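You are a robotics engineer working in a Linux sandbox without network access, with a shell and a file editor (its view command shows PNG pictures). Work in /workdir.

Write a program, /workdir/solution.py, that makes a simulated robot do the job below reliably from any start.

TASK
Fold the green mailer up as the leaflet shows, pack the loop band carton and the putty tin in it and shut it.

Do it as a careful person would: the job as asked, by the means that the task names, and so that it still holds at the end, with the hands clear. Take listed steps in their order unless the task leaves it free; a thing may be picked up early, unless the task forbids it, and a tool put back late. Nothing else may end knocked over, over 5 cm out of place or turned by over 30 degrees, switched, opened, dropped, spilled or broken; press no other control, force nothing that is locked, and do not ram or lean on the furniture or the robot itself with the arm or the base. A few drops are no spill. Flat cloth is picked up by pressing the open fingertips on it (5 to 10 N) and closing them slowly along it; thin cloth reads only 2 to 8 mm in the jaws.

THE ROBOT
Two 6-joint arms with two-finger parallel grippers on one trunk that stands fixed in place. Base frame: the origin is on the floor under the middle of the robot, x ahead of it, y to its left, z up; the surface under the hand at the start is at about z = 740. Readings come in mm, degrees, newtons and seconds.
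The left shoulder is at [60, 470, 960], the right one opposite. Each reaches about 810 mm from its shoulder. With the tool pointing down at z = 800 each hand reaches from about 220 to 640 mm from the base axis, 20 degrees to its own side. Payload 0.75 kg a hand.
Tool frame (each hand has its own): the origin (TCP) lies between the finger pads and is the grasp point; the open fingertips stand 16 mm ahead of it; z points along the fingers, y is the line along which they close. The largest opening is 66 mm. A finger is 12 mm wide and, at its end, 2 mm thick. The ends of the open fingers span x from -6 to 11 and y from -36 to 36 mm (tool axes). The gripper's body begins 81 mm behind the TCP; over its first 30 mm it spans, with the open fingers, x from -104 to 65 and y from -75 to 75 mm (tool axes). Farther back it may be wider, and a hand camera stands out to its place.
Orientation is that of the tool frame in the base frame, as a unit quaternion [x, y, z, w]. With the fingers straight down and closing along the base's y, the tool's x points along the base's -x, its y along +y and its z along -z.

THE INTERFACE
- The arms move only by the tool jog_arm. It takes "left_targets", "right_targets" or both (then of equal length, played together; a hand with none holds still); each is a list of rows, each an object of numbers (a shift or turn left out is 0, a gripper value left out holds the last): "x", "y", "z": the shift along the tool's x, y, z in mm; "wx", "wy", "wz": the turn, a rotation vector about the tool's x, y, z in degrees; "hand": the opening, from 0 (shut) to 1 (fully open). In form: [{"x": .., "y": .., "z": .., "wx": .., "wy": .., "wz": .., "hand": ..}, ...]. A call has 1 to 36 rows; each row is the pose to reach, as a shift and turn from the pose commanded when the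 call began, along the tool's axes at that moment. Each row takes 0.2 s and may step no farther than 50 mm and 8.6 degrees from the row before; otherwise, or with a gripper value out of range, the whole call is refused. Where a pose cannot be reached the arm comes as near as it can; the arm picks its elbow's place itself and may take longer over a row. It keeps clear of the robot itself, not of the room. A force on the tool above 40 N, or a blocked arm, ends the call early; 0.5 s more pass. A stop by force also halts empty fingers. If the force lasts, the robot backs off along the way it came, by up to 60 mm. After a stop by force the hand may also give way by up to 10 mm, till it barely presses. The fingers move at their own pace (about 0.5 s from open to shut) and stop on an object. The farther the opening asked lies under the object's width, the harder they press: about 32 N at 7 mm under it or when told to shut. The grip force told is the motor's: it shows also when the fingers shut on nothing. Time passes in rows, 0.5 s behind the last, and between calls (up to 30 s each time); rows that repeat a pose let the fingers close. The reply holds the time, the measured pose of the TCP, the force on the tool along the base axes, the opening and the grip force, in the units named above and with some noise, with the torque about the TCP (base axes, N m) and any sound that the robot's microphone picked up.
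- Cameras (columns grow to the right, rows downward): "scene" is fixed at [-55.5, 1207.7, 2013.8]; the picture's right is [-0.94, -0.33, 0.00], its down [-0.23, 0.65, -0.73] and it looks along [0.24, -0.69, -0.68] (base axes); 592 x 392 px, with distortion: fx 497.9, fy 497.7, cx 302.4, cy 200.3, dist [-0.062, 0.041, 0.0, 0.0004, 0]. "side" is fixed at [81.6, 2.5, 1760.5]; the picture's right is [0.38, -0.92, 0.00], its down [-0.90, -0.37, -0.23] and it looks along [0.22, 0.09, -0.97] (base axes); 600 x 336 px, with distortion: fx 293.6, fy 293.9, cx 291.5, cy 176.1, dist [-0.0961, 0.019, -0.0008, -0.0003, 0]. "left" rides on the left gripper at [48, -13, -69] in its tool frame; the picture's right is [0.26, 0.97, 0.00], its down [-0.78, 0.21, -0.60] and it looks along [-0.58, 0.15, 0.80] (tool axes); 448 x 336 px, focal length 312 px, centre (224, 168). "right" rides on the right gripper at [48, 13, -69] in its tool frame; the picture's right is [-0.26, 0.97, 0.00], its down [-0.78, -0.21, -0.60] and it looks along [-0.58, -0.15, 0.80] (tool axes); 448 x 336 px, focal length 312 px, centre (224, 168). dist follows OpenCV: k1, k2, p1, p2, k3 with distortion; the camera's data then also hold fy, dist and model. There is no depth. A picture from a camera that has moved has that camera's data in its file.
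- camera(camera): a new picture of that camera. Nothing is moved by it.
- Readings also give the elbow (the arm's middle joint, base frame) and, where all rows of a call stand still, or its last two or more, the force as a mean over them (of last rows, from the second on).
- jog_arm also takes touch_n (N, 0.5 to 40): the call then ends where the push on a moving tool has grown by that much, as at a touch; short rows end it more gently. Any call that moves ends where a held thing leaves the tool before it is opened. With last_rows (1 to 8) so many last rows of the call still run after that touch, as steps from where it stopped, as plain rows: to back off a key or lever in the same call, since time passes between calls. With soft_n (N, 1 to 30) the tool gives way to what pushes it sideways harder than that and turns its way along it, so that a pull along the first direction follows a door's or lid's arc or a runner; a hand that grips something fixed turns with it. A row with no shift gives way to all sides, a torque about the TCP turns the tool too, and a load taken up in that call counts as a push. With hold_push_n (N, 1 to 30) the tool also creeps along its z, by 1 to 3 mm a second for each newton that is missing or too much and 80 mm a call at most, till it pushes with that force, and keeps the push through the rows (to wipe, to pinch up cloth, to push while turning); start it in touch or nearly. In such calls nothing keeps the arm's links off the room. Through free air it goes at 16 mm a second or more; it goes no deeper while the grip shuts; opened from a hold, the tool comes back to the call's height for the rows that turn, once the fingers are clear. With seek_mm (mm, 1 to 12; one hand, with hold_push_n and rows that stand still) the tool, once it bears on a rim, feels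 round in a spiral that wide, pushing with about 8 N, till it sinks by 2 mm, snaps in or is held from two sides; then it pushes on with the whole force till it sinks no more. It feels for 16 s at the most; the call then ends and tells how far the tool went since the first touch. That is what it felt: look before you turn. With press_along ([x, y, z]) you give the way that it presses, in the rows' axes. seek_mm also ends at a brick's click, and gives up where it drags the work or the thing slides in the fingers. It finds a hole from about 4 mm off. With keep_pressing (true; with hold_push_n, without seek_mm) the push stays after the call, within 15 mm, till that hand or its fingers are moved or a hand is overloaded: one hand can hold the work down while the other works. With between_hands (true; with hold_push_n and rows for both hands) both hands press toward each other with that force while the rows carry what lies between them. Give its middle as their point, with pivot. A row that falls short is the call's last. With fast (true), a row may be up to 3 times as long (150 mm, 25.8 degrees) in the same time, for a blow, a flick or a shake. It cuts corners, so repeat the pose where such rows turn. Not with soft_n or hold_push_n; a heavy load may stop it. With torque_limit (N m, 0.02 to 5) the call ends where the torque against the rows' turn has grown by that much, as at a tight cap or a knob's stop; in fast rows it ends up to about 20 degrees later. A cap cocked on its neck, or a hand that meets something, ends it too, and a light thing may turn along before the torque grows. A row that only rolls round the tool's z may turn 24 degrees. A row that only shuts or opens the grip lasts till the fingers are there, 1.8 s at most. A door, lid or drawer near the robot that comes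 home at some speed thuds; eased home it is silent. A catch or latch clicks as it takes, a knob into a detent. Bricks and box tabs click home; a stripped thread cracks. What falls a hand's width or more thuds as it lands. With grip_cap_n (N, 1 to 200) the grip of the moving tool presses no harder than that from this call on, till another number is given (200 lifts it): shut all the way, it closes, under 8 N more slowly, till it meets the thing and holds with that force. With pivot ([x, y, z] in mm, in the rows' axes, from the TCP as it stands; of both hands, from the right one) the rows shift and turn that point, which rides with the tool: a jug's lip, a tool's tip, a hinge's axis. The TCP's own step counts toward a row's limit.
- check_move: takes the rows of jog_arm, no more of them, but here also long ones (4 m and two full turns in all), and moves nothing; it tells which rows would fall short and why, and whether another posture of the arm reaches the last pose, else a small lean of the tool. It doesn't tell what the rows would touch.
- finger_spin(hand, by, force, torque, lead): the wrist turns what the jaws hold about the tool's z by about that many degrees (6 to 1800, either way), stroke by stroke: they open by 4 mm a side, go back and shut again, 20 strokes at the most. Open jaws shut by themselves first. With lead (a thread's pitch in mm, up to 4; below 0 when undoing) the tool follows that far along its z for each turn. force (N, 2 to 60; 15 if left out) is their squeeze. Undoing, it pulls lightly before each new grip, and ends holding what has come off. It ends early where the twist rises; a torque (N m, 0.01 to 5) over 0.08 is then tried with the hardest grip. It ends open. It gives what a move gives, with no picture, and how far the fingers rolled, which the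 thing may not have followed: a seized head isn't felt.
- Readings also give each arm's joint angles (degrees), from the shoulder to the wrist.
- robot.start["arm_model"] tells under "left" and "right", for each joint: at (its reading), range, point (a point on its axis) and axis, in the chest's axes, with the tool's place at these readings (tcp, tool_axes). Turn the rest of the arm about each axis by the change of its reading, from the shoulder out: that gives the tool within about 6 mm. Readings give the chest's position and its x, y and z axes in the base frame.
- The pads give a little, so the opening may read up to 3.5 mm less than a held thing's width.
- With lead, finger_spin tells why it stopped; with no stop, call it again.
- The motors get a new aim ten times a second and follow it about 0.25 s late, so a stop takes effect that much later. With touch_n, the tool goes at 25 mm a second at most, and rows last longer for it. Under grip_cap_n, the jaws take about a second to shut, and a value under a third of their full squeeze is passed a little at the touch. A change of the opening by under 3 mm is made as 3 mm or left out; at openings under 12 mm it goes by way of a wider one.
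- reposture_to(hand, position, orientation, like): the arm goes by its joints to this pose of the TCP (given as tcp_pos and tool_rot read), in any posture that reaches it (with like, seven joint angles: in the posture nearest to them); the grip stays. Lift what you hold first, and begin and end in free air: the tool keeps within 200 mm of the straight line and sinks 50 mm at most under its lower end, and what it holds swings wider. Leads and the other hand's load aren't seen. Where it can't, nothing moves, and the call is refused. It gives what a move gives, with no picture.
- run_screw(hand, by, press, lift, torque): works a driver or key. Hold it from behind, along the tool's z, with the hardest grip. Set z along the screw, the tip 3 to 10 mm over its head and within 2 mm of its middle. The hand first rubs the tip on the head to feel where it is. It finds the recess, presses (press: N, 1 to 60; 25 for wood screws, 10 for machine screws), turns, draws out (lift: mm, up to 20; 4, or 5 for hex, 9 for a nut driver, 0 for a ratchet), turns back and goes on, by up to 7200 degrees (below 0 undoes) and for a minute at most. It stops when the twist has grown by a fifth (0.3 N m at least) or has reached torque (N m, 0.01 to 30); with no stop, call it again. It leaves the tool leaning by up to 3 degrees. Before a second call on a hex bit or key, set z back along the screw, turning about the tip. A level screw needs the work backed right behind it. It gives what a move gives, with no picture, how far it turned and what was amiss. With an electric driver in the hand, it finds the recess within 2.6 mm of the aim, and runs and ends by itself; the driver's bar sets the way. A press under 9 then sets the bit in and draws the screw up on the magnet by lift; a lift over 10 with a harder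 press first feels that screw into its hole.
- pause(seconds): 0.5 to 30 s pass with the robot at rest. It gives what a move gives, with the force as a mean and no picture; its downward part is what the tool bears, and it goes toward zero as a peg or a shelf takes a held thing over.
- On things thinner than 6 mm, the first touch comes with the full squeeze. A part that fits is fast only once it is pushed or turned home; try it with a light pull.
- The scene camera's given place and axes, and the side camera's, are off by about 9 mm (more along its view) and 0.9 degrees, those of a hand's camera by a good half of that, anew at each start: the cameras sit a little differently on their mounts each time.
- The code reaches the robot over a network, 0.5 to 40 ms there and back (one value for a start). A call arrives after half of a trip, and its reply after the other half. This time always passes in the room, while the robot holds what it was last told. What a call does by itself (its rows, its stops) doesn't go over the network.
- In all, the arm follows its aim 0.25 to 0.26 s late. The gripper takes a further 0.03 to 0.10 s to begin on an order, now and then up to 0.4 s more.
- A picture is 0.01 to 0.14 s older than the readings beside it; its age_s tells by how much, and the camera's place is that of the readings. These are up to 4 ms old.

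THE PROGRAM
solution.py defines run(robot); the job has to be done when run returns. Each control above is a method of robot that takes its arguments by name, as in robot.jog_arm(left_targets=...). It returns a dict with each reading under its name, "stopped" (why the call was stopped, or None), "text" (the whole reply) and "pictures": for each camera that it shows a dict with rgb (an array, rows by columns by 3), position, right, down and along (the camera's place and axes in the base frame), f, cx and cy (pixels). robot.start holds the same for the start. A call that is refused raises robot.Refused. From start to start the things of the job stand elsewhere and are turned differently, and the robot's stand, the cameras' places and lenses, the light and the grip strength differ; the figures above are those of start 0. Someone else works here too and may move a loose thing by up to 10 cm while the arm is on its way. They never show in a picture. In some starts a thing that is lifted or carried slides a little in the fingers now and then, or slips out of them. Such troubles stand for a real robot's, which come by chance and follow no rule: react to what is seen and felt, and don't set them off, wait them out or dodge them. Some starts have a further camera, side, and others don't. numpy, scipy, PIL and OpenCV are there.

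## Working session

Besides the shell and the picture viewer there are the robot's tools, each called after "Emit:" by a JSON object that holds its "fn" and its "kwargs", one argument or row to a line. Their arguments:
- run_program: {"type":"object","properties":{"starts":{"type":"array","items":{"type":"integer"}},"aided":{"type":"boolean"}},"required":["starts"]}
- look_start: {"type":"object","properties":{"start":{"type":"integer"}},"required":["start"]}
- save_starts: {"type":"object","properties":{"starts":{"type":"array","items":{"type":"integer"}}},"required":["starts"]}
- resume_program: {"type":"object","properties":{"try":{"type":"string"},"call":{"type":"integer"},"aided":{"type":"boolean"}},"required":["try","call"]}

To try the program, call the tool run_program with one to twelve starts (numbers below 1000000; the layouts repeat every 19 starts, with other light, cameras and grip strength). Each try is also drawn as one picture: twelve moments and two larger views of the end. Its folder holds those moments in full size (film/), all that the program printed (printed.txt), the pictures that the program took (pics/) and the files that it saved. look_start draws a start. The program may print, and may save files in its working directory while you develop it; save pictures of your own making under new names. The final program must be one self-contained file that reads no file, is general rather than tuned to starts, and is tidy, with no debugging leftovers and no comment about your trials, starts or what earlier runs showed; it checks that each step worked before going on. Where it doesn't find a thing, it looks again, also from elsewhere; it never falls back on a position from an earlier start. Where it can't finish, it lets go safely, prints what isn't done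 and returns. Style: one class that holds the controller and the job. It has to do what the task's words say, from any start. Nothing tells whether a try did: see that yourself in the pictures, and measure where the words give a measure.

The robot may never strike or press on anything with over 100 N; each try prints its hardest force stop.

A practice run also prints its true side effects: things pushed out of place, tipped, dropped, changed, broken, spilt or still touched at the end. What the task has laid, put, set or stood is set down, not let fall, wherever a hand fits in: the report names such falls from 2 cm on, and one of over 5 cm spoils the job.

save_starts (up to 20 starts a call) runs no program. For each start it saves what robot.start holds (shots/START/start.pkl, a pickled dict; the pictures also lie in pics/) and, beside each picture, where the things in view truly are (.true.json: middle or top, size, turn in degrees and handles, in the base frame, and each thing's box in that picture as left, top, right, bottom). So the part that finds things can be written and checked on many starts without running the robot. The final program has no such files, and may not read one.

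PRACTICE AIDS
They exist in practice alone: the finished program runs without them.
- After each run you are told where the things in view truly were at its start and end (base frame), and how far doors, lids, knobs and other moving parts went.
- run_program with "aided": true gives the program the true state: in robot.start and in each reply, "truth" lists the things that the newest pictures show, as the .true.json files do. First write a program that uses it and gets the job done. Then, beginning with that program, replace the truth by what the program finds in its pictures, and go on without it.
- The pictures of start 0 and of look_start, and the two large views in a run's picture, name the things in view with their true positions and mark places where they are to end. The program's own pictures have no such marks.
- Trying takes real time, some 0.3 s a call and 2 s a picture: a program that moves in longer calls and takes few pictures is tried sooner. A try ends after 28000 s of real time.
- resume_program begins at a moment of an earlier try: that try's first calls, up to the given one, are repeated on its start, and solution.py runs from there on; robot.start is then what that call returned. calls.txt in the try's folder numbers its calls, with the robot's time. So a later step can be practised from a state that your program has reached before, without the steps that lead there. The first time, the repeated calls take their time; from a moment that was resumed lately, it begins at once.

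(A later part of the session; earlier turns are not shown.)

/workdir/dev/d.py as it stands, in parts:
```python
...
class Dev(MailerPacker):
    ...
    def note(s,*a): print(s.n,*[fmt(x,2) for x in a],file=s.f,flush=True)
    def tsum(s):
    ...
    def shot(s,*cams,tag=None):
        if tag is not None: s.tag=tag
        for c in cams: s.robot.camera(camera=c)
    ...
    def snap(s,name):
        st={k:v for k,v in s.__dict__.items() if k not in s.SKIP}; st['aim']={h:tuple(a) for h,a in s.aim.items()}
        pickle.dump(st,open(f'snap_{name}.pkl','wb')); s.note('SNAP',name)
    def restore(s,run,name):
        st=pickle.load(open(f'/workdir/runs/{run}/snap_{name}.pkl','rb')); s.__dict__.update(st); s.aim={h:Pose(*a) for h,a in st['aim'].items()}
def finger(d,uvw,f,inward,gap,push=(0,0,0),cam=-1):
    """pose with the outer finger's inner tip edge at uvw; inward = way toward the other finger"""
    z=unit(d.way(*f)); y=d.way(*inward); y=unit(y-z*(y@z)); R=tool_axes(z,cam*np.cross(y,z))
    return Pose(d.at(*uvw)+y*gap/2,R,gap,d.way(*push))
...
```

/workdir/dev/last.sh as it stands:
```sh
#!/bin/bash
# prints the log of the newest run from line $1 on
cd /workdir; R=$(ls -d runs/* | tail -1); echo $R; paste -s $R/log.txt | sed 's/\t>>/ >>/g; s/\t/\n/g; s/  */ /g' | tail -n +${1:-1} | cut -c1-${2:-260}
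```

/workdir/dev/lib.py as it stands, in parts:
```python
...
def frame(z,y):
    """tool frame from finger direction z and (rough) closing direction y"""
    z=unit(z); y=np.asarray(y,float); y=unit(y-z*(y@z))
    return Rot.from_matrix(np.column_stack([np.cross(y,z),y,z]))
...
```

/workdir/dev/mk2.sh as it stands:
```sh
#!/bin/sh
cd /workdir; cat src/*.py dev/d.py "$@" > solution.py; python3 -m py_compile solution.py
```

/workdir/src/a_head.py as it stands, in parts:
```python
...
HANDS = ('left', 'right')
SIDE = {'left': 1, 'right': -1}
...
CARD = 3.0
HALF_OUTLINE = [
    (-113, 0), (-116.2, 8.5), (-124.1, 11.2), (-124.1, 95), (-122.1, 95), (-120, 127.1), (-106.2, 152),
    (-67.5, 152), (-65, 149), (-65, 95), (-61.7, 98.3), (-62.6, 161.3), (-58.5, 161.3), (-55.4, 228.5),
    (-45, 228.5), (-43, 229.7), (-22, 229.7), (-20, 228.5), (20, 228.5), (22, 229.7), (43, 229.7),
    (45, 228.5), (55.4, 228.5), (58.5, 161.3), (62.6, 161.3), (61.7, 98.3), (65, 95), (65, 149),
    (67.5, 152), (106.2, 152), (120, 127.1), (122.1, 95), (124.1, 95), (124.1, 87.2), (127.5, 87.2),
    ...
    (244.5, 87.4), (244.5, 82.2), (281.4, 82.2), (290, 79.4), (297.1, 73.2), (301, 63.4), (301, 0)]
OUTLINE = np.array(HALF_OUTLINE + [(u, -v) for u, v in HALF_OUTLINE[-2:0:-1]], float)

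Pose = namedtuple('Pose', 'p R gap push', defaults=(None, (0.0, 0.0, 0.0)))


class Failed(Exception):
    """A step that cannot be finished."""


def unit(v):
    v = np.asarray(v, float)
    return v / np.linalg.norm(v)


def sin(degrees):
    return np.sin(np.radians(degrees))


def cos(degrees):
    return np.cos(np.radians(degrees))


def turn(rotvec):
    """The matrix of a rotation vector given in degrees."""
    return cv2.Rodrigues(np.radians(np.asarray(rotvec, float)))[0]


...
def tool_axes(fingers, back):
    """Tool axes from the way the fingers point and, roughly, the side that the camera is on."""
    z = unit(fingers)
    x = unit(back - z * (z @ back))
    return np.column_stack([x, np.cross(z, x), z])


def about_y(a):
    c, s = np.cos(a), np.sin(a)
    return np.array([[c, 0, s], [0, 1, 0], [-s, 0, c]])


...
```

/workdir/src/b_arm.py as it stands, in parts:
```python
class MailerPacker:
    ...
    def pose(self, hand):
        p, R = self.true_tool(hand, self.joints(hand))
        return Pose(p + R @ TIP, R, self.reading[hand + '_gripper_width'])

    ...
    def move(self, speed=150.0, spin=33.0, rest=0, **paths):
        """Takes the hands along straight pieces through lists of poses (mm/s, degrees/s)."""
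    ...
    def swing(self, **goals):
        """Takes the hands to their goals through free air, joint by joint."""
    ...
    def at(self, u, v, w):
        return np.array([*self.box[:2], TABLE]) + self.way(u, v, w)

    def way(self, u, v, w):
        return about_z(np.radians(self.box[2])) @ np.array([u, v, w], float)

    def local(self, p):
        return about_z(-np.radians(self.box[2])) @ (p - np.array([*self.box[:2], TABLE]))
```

```bash
cd /workdir && cat dev/e9.py dev/e10.py dev/mont.py dev/core.py; cat shots/16/pics/000_scene.true.json | head -c 5000; ls shots/16 shots/16/pics
```

```text
def main(d):
    d.restore('012_start16','cal'); d.loud=True
    Rr=tool_axes(d.way(.1,.55,-.83),d.way(-1,0,0))
    def L(th,r,e,F,w=0,gap=66,dn=0):
        return finger(d,(87,95+r*cos(th),r*sin(th)+w+1.5*(1-cos(th))),(0,-cos(e),-sin(e)),(0,-1,1),gap,(0,-F*cos(th),-F*sin(th)-dn))
    e=75; r0=61
    d.swing(left=L(0,r0,e,0,40),right=Pose(d.at(87,-40,50),Rr,0))
    d.move(left=L(0,r0,e,0,8),right=Pose(d.at(87,-40,12),Rr,0),speed=60)
    hold=Pose(d.at(87,-40,4),Rr,0,d.way(0,0,-14))
    d.move(left=L(0,r0,e,0,1,dn=2),right=hold,speed=20,rest=1)
    hold=hold._replace(p=d.at(87,-35,4),push=d.way(0,10,-16))
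    d.move(right=hold,speed=8,rest=2)
    d.shot('left')
    d.move(left=[L(0,r0,e,12,1,dn=2)]*2)
    for t in (1,3,5,8,11,14,17,20,24,28,32,36,40):
        b=d.angles['LBE']; d.move(left=L(t,r0,e-t*.5,12),speed=40)
        if d.angles['LBE']<b-1: break
    d.move(left=L(t,80,e-t*.5,0),speed=40)
    d.move(right=hold._replace(push=d.way(0,0,-14)))
    d.shot('left'); a=d.angles['LBE']
    d.box=d.box+[*(d.tbox-[311,-11,2])]; d.snap('ear')
    if a<3: return
    def P(th,r,e=35): return finger(d,(87,95+r*cos(th)+1.5*sin(th),max(2,1.5+r*sin(th)-1.5*cos(th))),(0,-cos(e),-sin(e)),(0,-1,1),66)
    d.move(left=[P(20,80,50),P(0,75,50),P(0,50,50)],speed=30)
    for th in (15,30,45,60,75,90,110,130,150):
        b=d.angles['LBE']
        d.move(left=[P(t,48,max(30,50-t)) for t in np.arange(max(0,b-15),th+1,5)],speed=40,rest=1)
        d.move(left=[P(t,48,max(30,50-t)) for t in np.arange(th,max(-1,th-50),-5)],speed=40,rest=1)
        if th in (30,90): d.shot('left')
    d.shot('left','side')
    d.reading=d.robot.pause(seconds=30); d.note(d.tsum())
def main(d):
    d.restore('018_start16','ear'); d.loud=False
    def P(th,r,e=35): return finger(d,(87,95+r*cos(th)+1.5*sin(th),max(2,1.5+r*sin(th)-1.5*cos(th))),(0,-cos(e),-sin(e)),(0,-1,1),66)
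    def Q(t): return P(t,48,max(30,50-t) if t<120 else 30+(t-120)*.6)
    d.move(left=[P(20,80,50),P(0,75,50),P(0,50,50)],speed=30)
    now=0
    for th,wait in ((60,0),(60,0),(60,0),(60,20),(80,0),(95,0),(95,0),(95,0),(95,30),(95,30),(115,0),(135,0),(135,20),(155,0),(170,0),(170,10),(178,0)):
        d.move(left=[Q(t) for t in np.linspace(now,th,12)[1:]],speed=80,rest=1); top=d.angles['LBE']
        if wait: d.reading=d.robot.pause(seconds=wait)
        now=th*.45-12
        d.move(left=[Q(t) for t in np.linspace(th,now,12)[1:]],speed=80,rest=1); a=d.angles['LBE']
        d.reading=d.robot.pause(seconds=3); d.note(th,'wait',wait,'top',top,'set',a,'after 3s',d.angles['LBE'],'finger',now)
    d.shot('left','side')
    d.reading=d.robot.pause(seconds=30); d.note(d.tsum())
import sys,pickle,cv2,numpy as np,glob
# mont.py run [n n n] : montage of the recorded pictures
def load(run):
    run=str(run); n,_,st=run.partition(':'); g=sorted(glob.glob(f'/workdir/runs/{int(n):03d}_start{st or "*"}'))[0]
    f=glob.glob(g+'/**/rec.pkl',recursive=True)[0]
    return pickle.load(open(f,'rb'))
if __name__=='__main__':
    a=sys.argv[1:]; sc=1.0; cols=3; out='a'
    o=[x for x in a if '=' in x]; a=[x for x in a if '=' not in x]; cams=None; crop=None
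    for x in o:
        k,v=x.split('=')
        if k=='s': sc=float(v)
        if k=='c': cols=int(v)
        if k=='o': out=v
        if k=='cam': cams=v.split(',')
        if k=='crop': crop=[int(t) for t in v.split(',')]
    rec=load(a[0]); ns=[]
    for x in a[1:]:
        if '-' in x: p,q=x.split('-'); ns+=list(range(int(p),int(q)+1))
        else: ns.append(int(x))
    ims=[]
    for r in rec:
        if r['kind']=='cam' and (not ns or r['n'] in ns) and (not cams or r['cam'] in cams):
            im=r['reply']['pictures'][r['cam']]['rgb'][:,:,::-1]
            if r['cam'] in('left','right'): im=im[::-1,::-1]
            if crop: im=im[crop[1]:crop[3],crop[0]:crop[2]]
            im=cv2.resize(im,None,fx=sc,fy=sc,interpolation=cv2.INTER_CUBIC if sc>1 else cv2.INTER_AREA).copy()
            cv2.putText(im,f"{r['n']} {r['cam']} {r['tag']}",(4,16),0,0.55,(0,0,255),2); ims.append(im)
    H=max(i.shape[0] for i in ims); W=max(i.shape[1] for i in ims); cols=min(cols,len(ims))
    M=np.zeros((H*((len(ims)+cols-1)//cols),W*cols,3),np.uint8)
    for k,i in enumerate(ims): M[H*(k//cols):H*(k//cols)+i.shape[0],W*(k%cols):W*(k%cols)+i.shape[1]]=i
    cv2.imwrite(f'/workdir/dev/{out}.png',M); print(M.shape)
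import pickle,sys,json,glob
exec(''.join(open(f).read() for f in sorted(glob.glob('/workdir/src/*.py'))))
exec(open('/workdir/dev/d.py').read())
sys.path.insert(0,'/workdir/dev')
from mont import load
np.set_printoptions(precision=1,suppress=True,linewidth=200)
class Stub:
    Refused=Exception
def stub(k):
    r=Stub(); r.start=pickle.load(open(f'/workdir/shots/{k}/start.pkl','rb')); m=MailerPacker(r); m.note=lambda *a:None; return m
def truth(k):
    o={}
    for f in glob.glob(f'/workdir/shots/{k}/pics/*.true.json'):
        j=json.load(open(f))
        for x in (j['things'] if isinstance(j,dict) else j): o.setdefault(x['name'],x)
    return o
{"time_s": 0.0, "things": [{"name": "green mailer", "centre": [311.0, -11.0, 741.0], "size": [196.0, 123.0, 3.0], "yaw": -88.0, "tilt": 0, "foot_top_z": [740.0, 743.0], "box": [290, 216, 363, 286]}, {"name": "loop band carton", "centre": [234.0, 358.0, 749.0], "size": [100.0, 50.0, 19.0], "yaw": -5.0, "tilt": 0, "foot_top_z": [740.0, 759.0], "box": [223, 164, 254, 187]}, {"name": "green mailer inside", "top": [315.0, -11.0, 743.0], "size": [152.0, 96.0], "yaw": -88.0}, {"name": "putty tin", "centre": [430.0, -255.0, 749.0], "size": [56.0, 56.0, 19.0], "yaw": 87.0, "tilt": 0, "foot_top_z": [740.0, 759.0]}, {"name": "green mailer right outer wall", "centre": [314.0, -141.0, 741.0], "moves": "turns", "axis": [-1.0, -0.03, 0.0], "pivot": [313.0, -109.0, 741.0], "now": 0.0, "shut_open": [90.0, 0.0], "box": [334, 266, 367, 305]}, {"name": "green mailer right back ear", "centre": [406.0, -131.0, 741.0], "handles": [[402.0, -153.0, 741.0]], "moves": "turns", "axis": [-1.0, -0.03, 0.0], "pivot": [407.0, -103.0, 741.0], "now": 0.0, "shut_open": [90.0, 0.0]}, {"name": "green mailer right wall top", "centre": [315.0, -176.0, 741.0], "moves":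 "turns", "axis": [-1.0, -0.03, 0.0], "pivot": [315.0, -172.0, 741.0], "now": 0.0, "shut_open": [90.0, 0.0], "box": [351, 292, 366, 305]}, {"name": "green mailer back wall", "centre": [404.0, -8.0, 741.0], "moves": "turns", "axis": [0.03, -1.0, 0.0], "pivot": [372.0, -9.0, 741.0], "now": -0.0, "shut_open": [90.0, 0.0], "box": [325, 206, 376, 256]}, {"name": "green mailer right inner wall", "centre": [316.0, -210.0, 741.0], "handles": [[317.0, -233.0, 741.0]], "moves": "turns", "axis": [-1.0, -0.03, 0.0], "pivot": [315.0, -179.0, 741.0], "now": 0.0, "shut_open": [90.0, 0.0], "box": [352, 296, 379, 323]}, {"name": "green mailer right front ear", "centre": [222.0, -136.0, 741.0], "handles": [[227.0, -158.0, 741.0]], "moves": "turns", "axis": [-1.0, -0.03, 0.0], "pivot": [220.0, -108.0, 741.0], "now": -0.0, "shut_open": [90.0, 0.0], "box": [321, 286, 345, 311]}, {"name": "green mailer front wall", "centre": [218.0, -13.0, 741.0], "moves": "turns", "axis": [-0.03, 1.0, 0.0], "pivot": [249.0, -13.0, 741.0], "now": 0.0, "shut_open": [90.0, 0.0], "box": [280, 238, 334, 294]}, {"name": "green mailer left outer wall", "centre": [307.0, 119.0, 741.0], "moves": "turns", "axis": [1.0, 0.03, 0.0], "pivot": [308.0, 87.0, 741.0], "now": 0.0, "shut_open": [90.0, 0.0], "box": [276, 202, 324, 237]}, {"name": "green mailer left wall top", "centre": [306.0, 154.0, 741.0], "moves": "turns", "axis": [1.0, 0.03, 0.0], "pivot": [306.0, 150.0, 741.0], "now": 0.0, "shut_open": [90.0, 0.0], "box": [276, 201, 310, 221]}, {"name": "green mailer left back ear", "centre": [399.0, 114.0, 741.0], "handles": [[394.0, 136.0, 741.0]], "moves": "turns", "axis": [1.0, 0.03, 0.0], "pivot": [402.0, 87.0, 741.0], "now": 0.0, "shut_open": [90.0, 0.0], "box": [314, 197, 340, 216]}, {"name": "green mailer left inner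 wall", "centre": [305.0, 188.0, 741.0], "handles": [[305.0, 212.0, 741.0]], "moves": "turns", "axis": [1.0, 0.03, 0.0], "pivot": [306.0, 157.0, 741.0], "now": 0.0, "shut_open": [90.0, 0.0], "box": [265, 188, 308, 220]}, {"name": "green mailer right lid wing", "centre": [499.0, -116.0, 741.0], "handles": [[513.0, -138.0, 741.0]], "moves": "turns", "axis": [-1.0, -0.03, 0.0], "pivot": [496.0, -93.0, 741.0], "now": 0.0, "shut_open": [90.0, 0.0], "box": [404, 228, 421, 248]}]}shots/16:
pics
start.pkl

shots/16/pics:
000_left.json
000_left.png
000_left.true.json
000_right.json
000_right.png
000_right.true.json
000_scene.json
000_scene.png
000_scene.true.json
000_side.json
000_side.png
000_side.true.json
```

View /workdir/start0/pics/000_side.png

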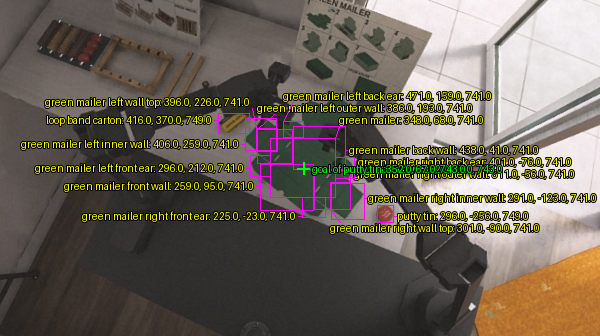

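View /workdir/start0/pics/000_scene.png

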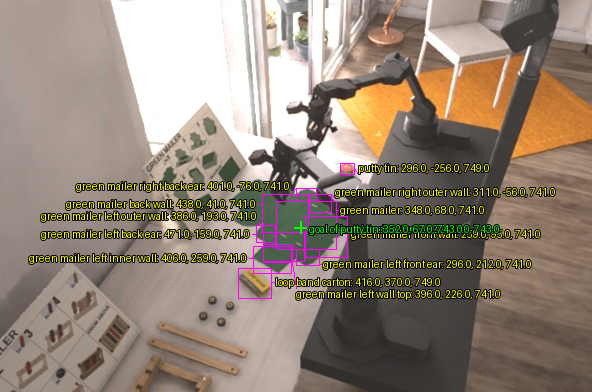

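```bash
cd /workdir && python3 - <<'E'
s=open('src/a_head.py').read()
new='''OUTLINE = np.array(HALF_OUTLINE + [(u, -v) for u, v in HALF_OUTLINE[-2:0:-1]], float)

# The panels: the one that each hangs on, its crease (a point and the way outward) and its outline when flat.
Panel = namedtuple('Panel', 'parent crease outward outline')
PANELS = {
    'floor': Panel(None, (0, 0), (1, 0), [(-61.5, -98.3), (61.5, -98.3), (61.5, 98.3), (-61.5, 98.3)]),
    'front': Panel('floor', (-61.5, 0), (-1, 0), [
        (-61.5, 95), (-124.1, 95), (-124.1, 11.2), (-116.2, 8.5), (-113, 0), (-116.2, -8.5), (-124.1, -11.2),
        (-124.1, -95), (-61.5, -95)]),
    'back': Panel('floor', (61.5, 0), (1, 0), [(61.5, -95), (124.5, -95), (124.5, 95), (61.5, 95)]),
    'lid': Panel('back', (124.5, 0), (1, 0), [(124.5, -87.2), (244.2, -87.2), (244.2, 87.2), (124.5, 87.2)]),
    'flap': Panel('lid', (244.2, 0), (1, 0), [
        (244.2, -82.2), (281.4, -82.2), (290, -79.4), (297.1, -73.2), (301, -63.4), (301, 63.4), (297.1, 73.2),
        (290, 79.4), (281.4, 82.2), (244.2, 82.2)])}
for _hand in HANDS:
    for _name, _parent, _v, _outline in (
            ('front ear', 'front', 95, [(-65, 95), (-65, 149), (-67.5, 152), (-106.2, 152), (-120, 127.1), (-122.1, 95)]),
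            ('back ear', 'back', 95, [(122.1, 95), (120, 127.1), (106.2, 152), (67.5, 152), (65, 149), (65, 95)]),
            ('wall', 'floor', 98.3, [(61.7, 98.3), (62.6, 161.3), (-62.6, 161.3), (-61.7, 98.3)]),
            ('rim', _hand + ' wall', 161.3, [(58.5, 161.3), (58.2, 168.2), (-58.2, 168.2), (-58.5, 161.3)]),
            ('lining', _hand + ' rim', 168.2, [(58.2, 168.2), (55.4, 228.5), (-55.4, 228.5), (-58.2, 168.2)]),
            ('wing', 'lid', 87.2, [(237.5, 87.2), (218.6, 140.7), (177.4, 140.7), (153.3, 125.7), (138.5, 112.3),
                                   (129.5, 98.4), (127.5, 87.2)])):
        PANELS[f'{_hand} {_name}'] = Panel(_parent, (0, SIDE[_hand] * _v), (0, SIDE[_hand]),
                                           [(u, SIDE[_hand] * v) for u, v in _outline[::SIDE[_hand]]])
'''
s=s.replace("OUTLINE = np.array(HALF_OUTLINE + [(u, -v) for u, v in HALF_OUTLINE[-2:0:-1]], float)\n",new)
s=s.replace('''def about_y(a):''','''def folded(name, angles):
    """The turn and the shift that take a panel from the flat blank to its place at these crease angles."""
    panel = PANELS[name]
    if panel.parent is None:
        return np.eye(3), np.zeros(3)
    R, shift = folded(panel.parent, angles)
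    fold = turn(angles.get(name, 0.0) * np.array([panel.outward[1], -panel.outward[0], 0]))
    crease = np.array([*panel.crease, CARD / 2])
    return R @ fold, shift + R @ (crease - fold @ crease)


def about_y(a):''',1)
open('src/a_head.py','w').write(s)
s=open('src/b_arm.py').read()
s+='''
    def on(self, name, point, angles):
        """Where a point of the flat blank is when the creases stand at these angles."""
        R, shift = folded(name, angles)
        return self.at(*R @ np.array(point, float) + shift)
'''
open('src/b_arm.py','w').write(s)
E
cat > dev/e11.py <<'E'
def main(d):
    d.restore('018_start16','ear'); d.loud=False
    def P(th,r,e=35): return finger(d,(87,95+r*cos(th)+1.5*sin(th),max(2,1.5+r*sin(th)-1.5*cos(th))),(0,-cos(e),-sin(e)),(0,-1,1),66)
    def Q(t): return P(t,48,max(30,50-t) if t<120 else 30+(t-120)*.6)
    d.move(left=[P(20,80,50),P(0,75,50),P(0,50,50)],speed=30)
    d.move(left=[Q(t) for t in np.linspace(0,150,14)[1:]],speed=80,rest=1)
    d.reading=d.robot.pause(seconds=15)
    d.move(left=[Q(t) for t in np.linspace(150,60,8)[1:]],speed=80,rest=1); d.note('set',d.angles['LBE'])
    # reverse: closed finger on the inner face
    Rv=tool_axes(d.way(0,-.3,-1),d.way(-1,0,0))
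    def V(th,r=48): return Pose(d.at(87,95+r*cos(th)-4*sin(th),1.5+r*sin(th)+2*cos(th)),Rv,0)
    d.move(left=[Q(50)._replace(p=Q(50).p+d.way(0,40,40)),Pose(d.at(87,130,100),Rv,0),Pose(d.at(87,50,90),Rv,0),V(125)])
    now=125
    for th,wait in ((70,0),(50,0),(30,0),(30,10),(3,0),(3,15)):
        d.move(left=[V(t) for t in np.linspace(now,th,8)[1:]],speed=80,rest=1); low=d.angles['LBE']
        if wait: d.reading=d.robot.pause(seconds=wait)
        now=min(125,th+80)
        d.move(left=[V(t) for t in np.linspace(th,now,8)[1:]],speed=80,rest=1); a=d.angles['LBE']
        d.reading=d.robot.pause(seconds=3); d.note(th,'wait',wait,'low',low,'set',a,'after 3s',d.angles['LBE'],'finger',now)
    d.move(left=Pose(d.at(87,130,110),Rv,0))
    d.shot('side','left')
    d.reading=d.robot.pause(seconds=30); d.note(d.tsum())
    d.snap('ear2')
E
sh dev/mk2.sh dev/e11.py
```

```text
(no output)
```

Emit:
{"fn": "resume_program", "kwargs": {
  "try": "018_start16",
  "call": 60,
  "aided": true
}}

```text
start 16: the program ran to its end; ended at 207 s after 29 calls; force stops 0; side effects: pack box back is still touched; picture: runs/020_start16/film.png
truly, at the start (base frame, mm): green mailer middle [311.0, -11.0, 741.0], turned -88.0 degrees; loop band carton middle [234.0, 358.0, 749.0], turned -5.0 degrees; green mailer inside top [315.0, -11.0, 743.0], turned -88.0 degrees; putty tin middle [430.0, -255.0, 749.0], turned 87.0 degrees; green mailer right outer wall middle [314.0, -141.0, 741.0], turned to 0.0 degrees (shut 90.0, open 0.0); green mailer right back ear middle [406.0, -131.0, 741.0], turned to 0.0 degrees (shut 90.0, open 0.0); green mailer right wall top middle [315.0, -176.0, 741.0], turned to 0.0 degrees (shut 90.0, open 0.0); green mailer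 back wall middle [404.0, -8.0, 741.0], turned to -0.0 degrees (shut 90.0, open 0.0); green mailer right inner wall middle [316.0, -210.0, 741.0], turned to 0.0 degrees (shut 90.0, open 0.0); green mailer right front ear middle [222.0, -136.0, 741.0], turned to -0.0 degrees (shut 90.0, open 0.0); green mailer front wall middle [218.0, -13.0, 741.0], turned to 0.0 degrees (shut 90.0, open 0.0); green mailer left outer wall middle [307.0, 119.0, 741.0], turned to 0.0 degrees (shut 90.0, open 0.0); green mailer left wall top middle [306.0, 154.0, 741.0], turned to 0.0 degrees (shut 90.0, open 0.0); green mailer left back ear middle [399.0, 114.0, 741.0], turned to 0.0 degrees (shut 90.0, open 0.0); green mailer left inner wall middle [305.0, 188.0, 741.0], turned to 0.0 degrees (shut 90.0, open 0.0); green mailer right lid wing middle [499.0, -116.0, 741.0], turned to 0.0 degrees (shut 90.0, open 0.0)
truly, at the end (base frame, mm): green mailer middle [315.0, -5.0, 742.0], turned -89.0 degrees; loop band carton middle [234.0, 358.0, 749.0], turned -5.0 degrees; green mailer inside top [319.0, -5.0, 743.0], turned -89.0 degrees; putty tin middle [430.0, -255.0, 749.0], turned 87.0 degrees; green mailer back wall middle [408.0, -4.0, 741.0], turned to 0.0 degrees (shut 90.0, open 0.0); green mailer right back ear middle [408.0, -126.0, 742.0], turned to 0.1 degrees (shut 90.0, open 0.0); green mailer lid middle [499.0, -3.0, 741.0], turned to 0.0 degrees (shut 90.0, open 0.0); green mailer right lid wing middle [501.0, -113.0, 742.0], turned to 0.1 degrees (shut 90.0, open 0.0); green mailer left back ear middle [405.0, 116.0, 752.0], turned to 22.4 degrees (shut 90.0, open 0.0); green mailer right outer wall middle [316.0, -135.0, 742.0], turned to 0.0 degrees (shut 90.0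, open 0.0); green mailer right wall top middle [316.0, -170.0, 742.0], turned to -0.0 degrees (shut 90.0, open 0.0); green mailer left outer wall middle [313.0, 125.0, 742.0], turned to 0.0 degrees (shut 90.0, open 0.0); green mailer left wall top middle [313.0, 160.0, 742.0], turned to -0.0 degrees (shut 90.0, open 0.0); green mailer left lid wing middle [499.0, 107.0, 742.0], turned to 0.0 degrees (shut 90.0, open 0.0); green mailer left inner wall middle [313.0, 194.0, 742.0], turned to -0.0 degrees (shut 90.0, open 0.0); green mailer right inner wall middle [317.0, -204.0, 742.0], turned to -0.0 degrees (shut 90.0, open 0.0)
truly, parts that move: green mailer right outer wall turns from 90 (shut) to 0 (open) degrees: 0 at the start, 0 to 0 on the way, 0 at the end; green mailer right back ear turns from 90 (shut) to 0 (open) degrees: 0 at the start, 0 to 0.1 on the way, 0.1 at the end; green mailer right wall top turns from 90 (shut) to 0 (open) degrees: 0 at the start, 0 to 0 on the way, -0 at the end; green mailer back wall turns from 90 (shut) to 0 (open) degrees: -0 at the start, -0 to -0 on the way, 0 at the end; green mailer right inner wall turns from 90 (shut) to 0 (open) degrees: 0 at the start, 0 to 0 on the way, -0 at the end; green mailer right front ear turns from 90 (shut) to 0 (open) degrees: -0 at the start, -0 to -0 on the way, -0 at the end; green mailer front wall turns from 90 (shut) to 0 (open) degrees: 0 at the start, 0 to 0 on the way, 0 at the end; green mailer left outer wall turns from 90 (shut) to 0 (open) degrees: 0 at the start, 0 to 0 on the way, 0 at the end
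```

```bash
cd /workdir && bash dev/last.sh
```

```text
runs/020_start16
64 set 90.50
68 70 wait 0 low 69.40 set 72.80 after 3s 72.80 finger 125
71 50 wait 0 low 51.40 set 72.80 after 3s 72.80 finger 125
74 30 wait 0 low 30.10 set 58.40 after 3s 58.40 finger 110
78 30 wait 10 low 31.50 set 51.30 after 3s 51.30 finger 110
81 3 wait 0 low 3.60 set 31.80 after 3s 31.80 finger 83
85 3 wait 15 low 3.20 set 22.40 after 3s 22.40 finger 83
89 @315,-5,742 y1 t0 LBE:22.4
89 SNAP ear2
```

```bash
cd /workdir
cat > dev/e12.py <<'E'
def main(d):
    d.restore('020_start16','ear2'); d.loud=True; d.box=np.array([315,-5,1.])
    Rr=tool_axes(d.way(.1,.7,-.7),d.way(-1,0,0))
    d.move(right=[Pose(d.at(87,-35,25),d.aim['right'].R,0),Pose(d.at(0,-20,25),Rr,0),Pose(d.at(0,-20,4),Rr,0)],left=finger(d,(103,170,30),(0,-cos(32),-sin(32)),(0,-1,1),66))
    d.move(right=Pose(d.at(0,-20,4),Rr,0,d.way(0,0,-12)))
    def P(th,v,e=32,u=103,w=0): return finger(d,d.local(d.on('back',(u,v,w),{'back':th})),(0,-cos(e),-sin(e)),(0,-1,1),66)
    d.move(left=[P(0,160,w=3),P(0,115,w=3)],speed=60)
    d.move(left=[P(6,105,w=1)],speed=30)
    d.move(left=[P(10,90)],speed=30)
    for t in (20,30,40): d.move(left=P(t,90),speed=40)
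    d.shot('left','side')
    d.move(left=[P(20,90),P(8,100),P(8,175)],speed=60)
    Rl=tool_axes(d.way(0,-cos(40),-sin(40)),d.way(-1,0,0))
    def N(th,v=80): return Pose(d.on('back',(125,v,-2),{'back':th}),Rl,0)
    d.move(left=[N(10,170),N(8,80)],speed=80)
    for t in (20,40,60,80,100,115): d.move(left=[N(t-10),N(t)],speed=60)
    d.shot('left','side')
    d.move(right=Pose(d.at(0,-20,4),Rr,0)); d.move(right=Pose(d.at(-20,-200,80),Rr,0))
    for t in (130,150,160): d.move(left=[N(t-10,70),N(t,70)],speed=60)
    d.shot('left','side','scene')
    d.reading=d.robot.pause(seconds=15)
    d.move(left=[N(t,70) for t in range(150,60,-10)]+[N(70,170)],speed=60)
    d.shot('left','side','scene')
    d.snap('back')
E
sh dev/mk2.sh dev/e12.py
```

```text
(no output)
```

Emit:
{"fn": "resume_program", "kwargs": {
  "try": "020_start16",
  "call": 89,
  "aided": true
}}

```text
start 16: the program ran to its end; ended at 253 s after 33 calls; force stops 0; side effects: none; picture: runs/021_start16/film.png
truly, at the start (base frame, mm): green mailer middle [311.0, -11.0, 741.0], turned -88.0 degrees; loop band carton middle [234.0, 358.0, 749.0], turned -5.0 degrees; green mailer inside top [315.0, -11.0, 743.0], turned -88.0 degrees; putty tin middle [430.0, -255.0, 749.0], turned 87.0 degrees; green mailer right outer wall middle [314.0, -141.0, 741.0], turned to 0.0 degrees (shut 90.0, open 0.0); green mailer right back ear middle [406.0, -131.0, 741.0], turned to 0.0 degrees (shut 90.0, open 0.0); green mailer right wall top middle [315.0, -176.0, 741.0], turned to 0.0 degrees (shut 90.0, open 0.0); green mailer back wall middle [404.0, -8.0, 741.0], turned to -0.0 degrees (shut 90.0, open 0.0); green mailer right inner wall middle [316.0, -210.0, 741.0], turned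 to 0.0 degrees (shut 90.0, open 0.0); green mailer right front ear middle [222.0, -136.0, 741.0], turned to -0.0 degrees (shut 90.0, open 0.0); green mailer front wall middle [218.0, -13.0, 741.0], turned to 0.0 degrees (shut 90.0, open 0.0); green mailer left outer wall middle [307.0, 119.0, 741.0], turned to 0.0 degrees (shut 90.0, open 0.0); green mailer left wall top middle [306.0, 154.0, 741.0], turned to 0.0 degrees (shut 90.0, open 0.0); green mailer left back ear middle [399.0, 114.0, 741.0], turned to 0.0 degrees (shut 90.0, open 0.0); green mailer left inner wall middle [305.0, 188.0, 741.0], turned to 0.0 degrees (shut 90.0, open 0.0); green mailer right lid wing middle [499.0, -116.0, 741.0], turned to 0.0 degrees (shut 90.0, open 0.0)
truly, at the end (base frame, mm): green mailer middle [314.0, -8.0, 741.0], turned -93.0 degrees; loop band carton middle [234.0, 358.0, 749.0], turned -5.0 degrees; green mailer inside top [318.0, -9.0, 743.0], turned -93.0 degrees; putty tin middle [430.0, -255.0, 749.0], turned 87.0 degrees; green mailer left back ear middle [411.0, 102.0, 760.0], turned to 42.7 degrees (shut 90.0, open 0.0); green mailer right inner wall middle [305.0, -207.0, 742.0], turned to -0.0 degrees (shut 90.0, open 0.0); green mailer right wall top middle [307.0, -173.0, 742.0], turned to -0.0 degrees (shut 90.0, open 0.0); green mailer left inner wall middle [323.0, 191.0, 742.0], turned to -0.0 degrees (shut 90.0, open 0.0); green mailer left wall top middle [322.0, 156.0, 742.0], turned to -0.0 degrees (shut 90.0, open 0.0); green mailer left outer wall middle [320.0, 122.0, 742.0], turned to 0.0 degrees (shut 90.0, open 0.0); green mailer right outer wall middle [308.0, -138.0, 742.0], turned to 0.0 degrees (shut 90.0, open 0.0); green mailer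 left lid wing middle [505.0, 93.0, 742.0], turned to 0.0 degrees (shut 90.0, open 0.0); green mailer right front ear middle [217.0, -126.0, 742.0], turned to 0.0 degrees (shut 90.0, open 0.0); green mailer right back ear middle [400.0, -135.0, 742.0], turned to 0.1 degrees (shut 90.0, open 0.0); green mailer left front ear middle [228.0, 118.0, 742.0], turned to 0.0 degrees (shut 90.0, open 0.0); green mailer back wall middle [407.0, -13.0, 742.0], turned to 0.0 degrees (shut 90.0, open 0.0)
truly, parts that move: green mailer right outer wall turns from 90 (shut) to 0 (open) degrees: 0 at the start, 0 to 0.1 on the way, 0 at the end; green mailer right back ear turns from 90 (shut) to 0 (open) degrees: 0 at the start, 0 to 0.1 on the way, 0.1 at the end; green mailer right wall top turns from 90 (shut) to 0 (open) degrees: 0 at the start, 0 to 0 on the way, -0 at the end; green mailer back wall turns from 90 (shut) to 0 (open) degrees: -0 at the start, -0 to 5.7 on the way, 0 at the end; green mailer right inner wall turns from 90 (shut) to 0 (open) degrees: 0 at the start, 0 to 0 on the way, -0 at the end; green mailer right front ear turns from 90 (shut) to 0 (open) degrees: -0 at the start, -0 to -0 on the way, 0 at the end; green mailer front wall turns from 90 (shut) to 0 (open) degrees: 0 at the start, 0 to 0.1 on the way, 0.1 at the end; green mailer left outer wall turns from 90 (shut) to 0 (open) degrees: 0 at the start, 0 to 0 on the way, 0 at the end
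```

```bash
cd /workdir && bash dev/last.sh; python3 dev/mont.py 21 cam=left,side c=4 s=0.8
```

```text
runs/021_start16
90 r -0,-20,4 e 2.6,4.7,3.8 F 0,0,3 g0 | l 103,153,58 e 0.9,-0.2,0.7 F 2,-1,4 g66 @312,-6,742 y0 t0 LBE:22.5
91 r -0,-20,4 e 1.7,3.1,-0.2 F 4,3,7 g0 @312,-6,741 y0 t0 LBE:22.5
92 l 103,98,31 e -1.5,-0.2,0.8 F -9,5,5 g66 @312,-6,741 y0 t0 LBE:22.5
93 l 103,88,33 e 0.4,0.5,0.3 F -7,6,5 g66 @312,-6,741 y0 t0 LBE:31.9
94 l 103,73,35 e 6.0,8.2,-3.4 F -8,9,5 g66 @313,-6,741 y-1 t0 LBE:50.6
95 l 101,73,42 e 6.2,7.6,-5.8 F 11,-4,-14 g66 @313,-6,741 y-1 t0 BW:5.7 LBE:67.1
96 l 98,73,49 e 5.4,3.6,-1.0 F 10,-3,-9 g66 @313,-6,741 y-1 t0 L:-0.7 LBE:98.5
97 l 94,73,55 e 3.7,2.3,-0.3 F 10,-4,-8 g66 @313,-6,741 y-1 t0 L:-0.7 LBE:99.9
98 cam left @313,-6,741 y-1 t0 L:-0.7 LBE:99.9
99 cam side @313,-6,741 y-1 t0 L:-0.7 LBE:99.9
100 l 103,158,34 e 1.9,-0.4,0.4 F 10,-4,-9 g66 @313,-6,741 y-1 t0 LBE:40.1
101 l 125,80,7 e 10.0,10.2,-0.2 F -9,11,6 g0 @314,-8,741 y-3 t0 LBE:93.4
102 l 122,80,20 e 5.3,2.3,0.9 F 11,-4,-9 g0 @315,-8,741 y-3 t0 LBE:114.6
103 l 112,80,40 e 1.1,1.2,1.1 F 6,-4,-9 g0 @315,-8,741 y-3 t0 LBE:105.3
104 l 96,80,55 e 1.2,-0.3,1.3 F 11,-5,-9 g0 @315,-8,741 y-3 t0 LBE:103.4
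105 l 76,80,63 e -0.5,-1.2,1.6 F 10,-6,-8 g0 @315,-8,741 y-3 t0 LBE:43.8
106 l 54,80,65 e -0.0,-1.0,0.7 F 9,-6,-8 g0 @315,-8,741 y-3 t0 LBE:42.7
107 l 38,80,61 e 0.9,-1.7,1.5 F 9,-5,-8 g0 @315,-8,741 y-3 t0 LBE:42.7
108 cam left @315,-8,741 y-3 t0 LBE:42.7
109 cam side @315,-8,741 y-3 t0 LBE:42.7
110 r -0,-20,4 e 2.2,1.5,-0.2 F -2,-2,2 g0 @315,-8,741 y-3 t0 LBE:42.7
111 r -20,-200,80 e 1.1,1.1,-0.1 F 7,3,-7 g0 @314,-8,741 y-3 t0 LBE:42.7
112 l 23,70,52 e 1.6,-1.5,1.1 F 2,-1,3 g0 @314,-8,741 y-3 t0 LBE:42.7
113 l 8,70,36 e 2.3,-1.2,1.7 F 3,-0,4 g0 @314,-8,741 y-3 t0 LBE:42.7
114 l 3,70,27 e 1.9,-1.9,0.9 F 3,-2,4 g0 @314,-8,741 y-3 t0 LBE:42.7
115 cam left @314,-8,741 y-3 t0 LBE:42.7
116 cam side @314,-8,741 y-3 t0 LBE:42.7
117 cam scene @314,-8,741 y-3 t0 LBE:42.7
119 l 87,170,60 e 1.0,-0.5,-0.0 F 8,-4,-8 g0 @314,-8,741 y-3 t0 LBE:42.7
120 cam left @314,-8,741 y-3 t0 LBE:42.7
121 cam side @314,-8,741 y-3 t0 LBE:42.7
122 cam scene @314,-8,741 y-3 t0 LBE:42.7
122 SNAP back
(538, 1920, 3)
```

View /workdir/dev/a.png

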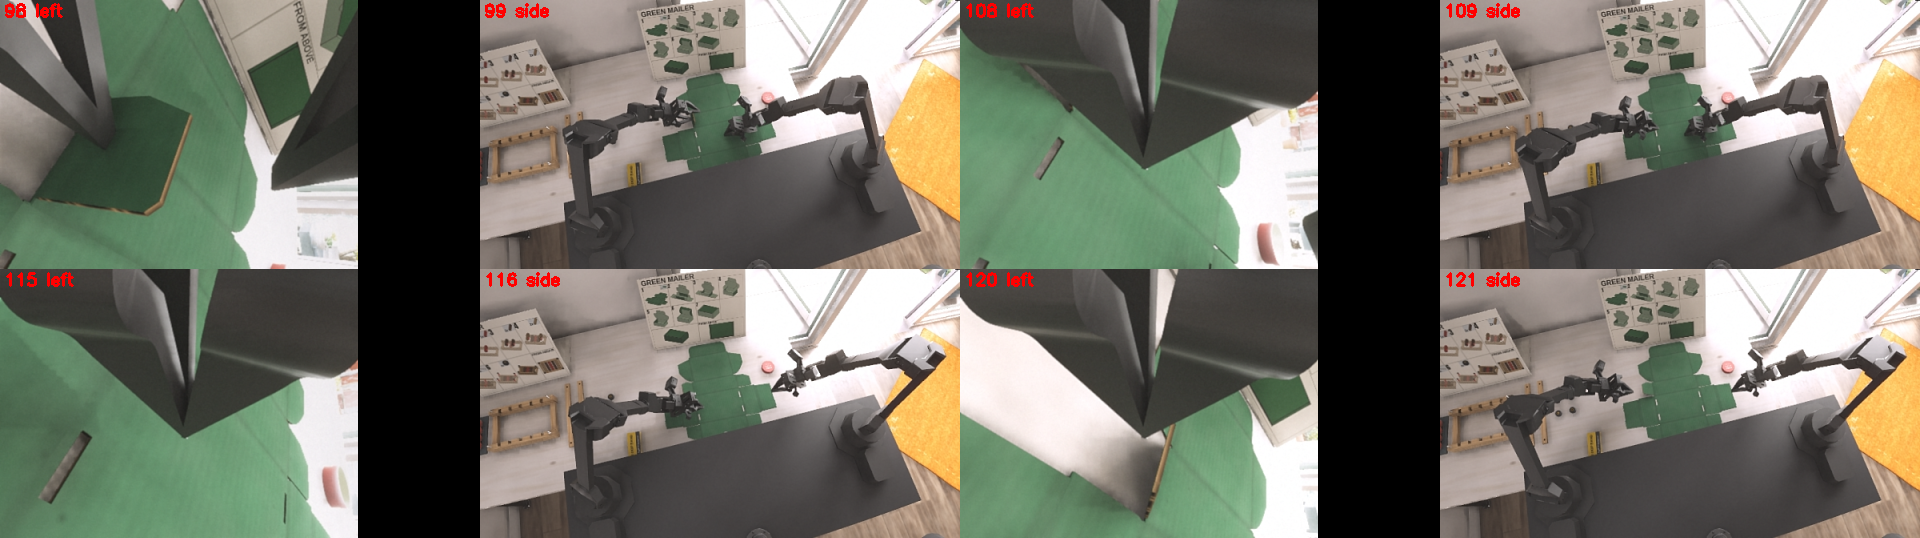

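```bash
cd /workdir
cat > src/d_fold.py <<'E'

    # ---------------------------------------------------------------- ways to hold and to fold

    def finger(self, hand, point, slope, heading=0.0, gap=0.0, push=(0, 0, 0)):
        """The pose with the lower fingertip at a point of the mailer's frame.

        The hand comes from its own side, sloping down, turned toward the lid by heading.
        """
        level = self.way(sin(heading), -SIDE[hand] * cos(heading), 0)
        fingers, upward = cos(slope) * level - sin(slope) * Z, sin(slope) * level + cos(slope) * Z
        R = tool_axes(fingers, SIDE[hand] * np.cross(Z, -level))
        return Pose(self.at(*point) + upward * gap / 2, R, gap, self.way(*push))
E
cat > dev/e13.py <<'E'
def hold(d,hand,u,v,F=14,slope=52,heading=10,**other):
    a=d.finger(hand,(u,v,30),slope,heading)
    d.move(**{hand:[a,d.finger(hand,(u,v,10),slope,heading)]},**other)
    d.move(**{hand:[d.finger(hand,(u,v,4),slope,heading),d.finger(hand,(u,v,4),slope,heading,push=(0,0,-F))]},speed=25,rest=1)
def unhold(d,hand,up=25):
    a=d.aim[hand]._replace(push=(0,0,0)); p=d.pose(hand).p
    a=a._replace(p=np.append(p[:2],a.p[2]))
    d.move(**{hand:[a,a,a._replace(p=a.p+up*Z)]},speed=80)
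def sync(d): d.box=d.tbox.copy()
def main(d):
    d.restore('012_start16','cal'); d.loud=True
    def L(th,r,e,F,w=0,gap=66,dn=0):
        return d.finger('left',(198,87.2+r*cos(th),r*sin(th)+w+1.5*(1-cos(th))),e,0,gap,(0,-F*cos(th),-F*sin(th)-dn))
    e=75; r0=57.5
    d.swing(left=L(0,r0,e,0,40),right=d.finger('right',(198,-40,50),52,20))
    d.move(left=L(0,r0,e,0,8),right=d.finger('right',(198,-40,12),52,20),speed=60)
    d.move(left=L(0,r0,e,0,1,dn=2),right=d.finger('right',(198,-40,4),52,20,push=(0,0,-14)),speed=20,rest=1)
    d.move(right=d.finger('right',(198,-35,4),52,20,push=(0,10,-16)),speed=8,rest=2)
    d.shot('left')
    d.move(left=[L(0,r0,e,12,1,dn=2)]*2)
    for t in (2,5,10,15,20,25,30,35):
        b=d.angles.get('LLW',0); d.move(left=L(t,r0,e-t*.5,12),speed=40)
        if d.angles.get('LLW',0)<b-1: break
    d.move(left=L(t,80,e-t*.5,0),speed=40)
    unhold(d,'right')
    d.shot('left'); d.box=d.box+[*(d.tbox-[311,-11,2])]; d.snap('wing')
    hold(d,'right',25,0)
    def P(u,v,w,e=32,gap=66,h=0): return d.finger('left',(u,v,w),e,h,gap)
    d.move(left=[P(190,160,20,50),P(190,155,2.5,40),P(190,128,2.5,32)],speed=60)
    d.move(left=[P(190,122,15)],speed=40)
    d.move(left=[P(185,100,25)],speed=40)
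    d.move(left=[P(180,75,30)],speed=40)
    d.shot('left','side')
    d.move(left=[P(150,75,35)],speed=40)
    d.move(left=[P(135,75,45)],speed=40)
    d.move(left=[P(120,75,55)],speed=40)
    d.shot('left','side')
    d.snap('lid')
E
sh dev/mk2.sh dev/e13.py
```

```text
(no output)
```

Emit:
{"fn": "resume_program", "kwargs": {
  "try": "012_start16",
  "call": 39,
  "aided": true
}}

```text
start 16: the program ran to its end; ended at 83 s after 27 calls; force stops 0; side effects: pack box is still touched; picture: runs/022_start16/film.png
truly, at the start (base frame, mm): green mailer middle [311.0, -11.0, 741.0], turned -88.0 degrees; loop band carton middle [234.0, 358.0, 749.0], turned -5.0 degrees; green mailer inside top [315.0, -11.0, 743.0], turned -88.0 degrees; putty tin middle [430.0, -255.0, 749.0], turned 87.0 degrees; green mailer right outer wall middle [314.0, -141.0, 741.0], turned to 0.0 degrees (shut 90.0, open 0.0); green mailer right back ear middle [406.0, -131.0, 741.0], turned to 0.0 degrees (shut 90.0, open 0.0); green mailer right wall top middle [315.0, -176.0, 741.0], turned to 0.0 degrees (shut 90.0, open 0.0); green mailer back wall middle [404.0, -8.0, 741.0], turned to -0.0 degrees (shut 90.0, open 0.0); green mailer right inner wall middle [316.0, -210.0, 741.0], turned to 0.0 degrees (shut 90.0, open 0.0); green mailer right front ear middle [222.0, -136.0, 741.0], turned to -0.0 degrees (shut 90.0, open 0.0); green mailer front wall middle [218.0, -13.0, 741.0], turned to 0.0 degrees (shut 90.0, open 0.0); green mailer left outer wall middle [307.0, 119.0, 741.0], turned to 0.0 degrees (shut 90.0, open 0.0); green mailer left wall top middle [306.0, 154.0, 741.0], turned to 0.0 degrees (shut 90.0, open 0.0); green mailer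 left back ear middle [399.0, 114.0, 741.0], turned to 0.0 degrees (shut 90.0, open 0.0); green mailer left inner wall middle [305.0, 188.0, 741.0], turned to 0.0 degrees (shut 90.0, open 0.0); green mailer right lid wing middle [499.0, -116.0, 741.0], turned to 0.0 degrees (shut 90.0, open 0.0)
truly, at the end (base frame, mm): green mailer middle [315.0, -5.0, 741.0], turned -90.0 degrees; loop band carton middle [234.0, 358.0, 749.0], turned -5.0 degrees; green mailer inside top [319.0, -5.0, 743.0], turned -90.0 degrees; putty tin middle [430.0, -255.0, 749.0], turned 87.0 degrees; green mailer back wall middle [408.0, -6.0, 741.0], turned to 0.0 degrees (shut 90.0, open 0.0); green mailer left back ear middle [407.0, 117.0, 742.0], turned to 0.0 degrees (shut 90.0, open 0.0); green mailer left lid wing middle [501.0, 104.0, 742.0], turned to 0.5 degrees (shut 90.0, open 0.0); green mailer front wall middle [222.0, -5.0, 742.0], turned to 0.0 degrees (shut 90.0, open 0.0); green mailer right outer wall middle [315.0, -135.0, 742.0], turned to 0.1 degrees (shut 90.0, open 0.0); green mailer right back ear middle [406.0, -128.0, 742.0], turned to 0.1 degrees (shut 90.0, open 0.0); green mailer lid middle [500.0, -6.0, 741.0], turned to -0.0 degrees (shut 90.0, open 0.0); green mailer left outer wall middle [316.0, 125.0, 741.0], turned to 0.0 degrees (shut 90.0, open 0.0); green mailer right wall top middle [315.0, -170.0, 742.0], turned to -0.0 degrees (shut 90.0, open 0.0); green mailer right front ear middle [223.0, -127.0, 742.0], turned to 0.0 degrees (shut 90.0, open 0.0); green mailer left wall top middle [316.0, 159.0, 742.0], turned to -0.0 degrees (shut 90.0, open 0.0); green mailer left front ear middle [224.0, 117.0, 742.0], turned to 0.0 degrees (shut 90.0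, open 0.0)
truly, parts that move: green mailer right outer wall turns from 90 (shut) to 0 (open) degrees: 0 at the start, 0 to 0.1 on the way, 0.1 at the end; green mailer right back ear turns from 90 (shut) to 0 (open) degrees: 0 at the start, 0 to 0.1 on the way, 0.1 at the end; green mailer right wall top turns from 90 (shut) to 0 (open) degrees: 0 at the start, 0 to 0 on the way, -0 at the end; green mailer back wall turns from 90 (shut) to 0 (open) degrees: -0 at the start, -0 to -0 on the way, 0 at the end; green mailer right inner wall turns from 90 (shut) to 0 (open) degrees: 0 at the start, 0 to 0 on the way, 0 at the end; green mailer right front ear turns from 90 (shut) to 0 (open) degrees: -0 at the start, -0 to -0 on the way, 0 at the end; green mailer front wall turns from 90 (shut) to 0 (open) degrees: 0 at the start, 0 to 0.1 on the way, 0 at the end; green mailer left outer wall turns from 90 (shut) to 0 (open) degrees: 0 at the start, 0 to 0 on the way, 0 at the end
```

```bash
cd /workdir && bash dev/last.sh; python3 dev/mont.py 22 cam=left,side c=3 s=0.8
```

```text
runs/022_start16
40 l 198,113,49 e -0.1,-0.2,2.1 F -13,9,3 g66 | r 198,-40,50 e 0.2,1.0,0.9 F -11,-7,4 g0 @311,-11,741 y2 t0
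41 l 198,113,17 e 0.5,-0.5,1.3 F -1,1,4 g66 | r 198,-40,12 e -0.1,1.2,1.0 F -7,-5,6 g0 @311,-11,741 y2 t0
42 l 198,113,10 e -0.1,0.1,-0.0 F -1,1,7 g66 | r 198,-40,4 e -1.5,0.5,-0.6 F -8,-6,17 g0 @311,-10,742 y2 t0
43 r 198,-35,4 e 1.2,-0.8,-0.9 F -10,-10,15 g0 @314,-7,742 y2 t0
44 cam left @314,-7,742 y2 t0
45 l 198,113,10 e 0.3,-0.1,0.2 F -16,15,5 g66 @314,-7,742 y2 t0
46 l 198,113,11 e 0.9,-0.2,-0.7 F 17,-8,-8 g66 @314,-6,742 y2 t0
47 l 198,113,15 e 1.5,0.1,-1.6 F 16,-8,-8 g66 @314,-6,742 y1 t0 LLW:2.6
48 l 198,113,21 e 1.7,0.4,-3.2 F 17,-7,-7 g66 @314,-6,742 y1 t0 LLW:6.4
49 l 198,112,28 e 1.7,0.9,-3.3 F 18,-8,-8 g66 @314,-6,742 y1 t0 LLW:11.3
50 l 198,111,34 e -2.6,-7.5,0.0 F 17,-10,-5 g66 @314,-6,742 y1 t0
51 l 198,132,41 e 3.9,-1.0,0.8 F 15,-8,-7 g66 @314,-6,742 y1 t0
52 r 200,-36,29 e 0.2,0.3,0.8 F 12,8,-8 g0 @314,-6,742 y1 t0
53 cam left @314,-6,742 y1 t0
53 SNAP wing
54 r 25,-0,10 e 1.8,2.7,3.9 F -2,-2,5 g0 @314,-6,742 y1 t0
55 r 25,-0,4 e 1.9,0.8,-0.3 F -2,-3,13 g0 @314,-6,741 y1 t0
56 l 190,111,30 e 7.2,10.5,0.2 F -11,8,6 g66 @315,-5,741 y0 t0
57 l 190,105,43 e -0.8,-2.3,-0.7 F -1,-0,-7 g66 @315,-5,741 y0 t0
58 l 185,83,53 e 0.4,-0.3,0.8 F 5,-1,-8 g66 @315,-5,741 y0 t0
59 l 180,58,58 e 0.4,0.7,0.5 F -11,7,5 g66 @315,-5,741 y0 t0
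60 cam left @315,-5,741 y0 t0
61 cam side @315,-5,741 y0 t0
62 l 150,58,63 e 2.3,-0.9,-0.1 F 13,-7,-8 g66 @315,-5,741 y0 t0
63 l 135,58,73 e 1.7,-0.3,0.5 F 12,-6,-8 g66 @315,-5,741 y0 t0
64 l 120,58,83 e 1.9,-0.1,1.5 F 11,-5,-8 g66 @315,-5,741 y0 t0
65 cam left @315,-5,741 y0 t0
66 cam side @315,-5,741 y0 t0
66 SNAP lid
(538, 1440, 3)
```

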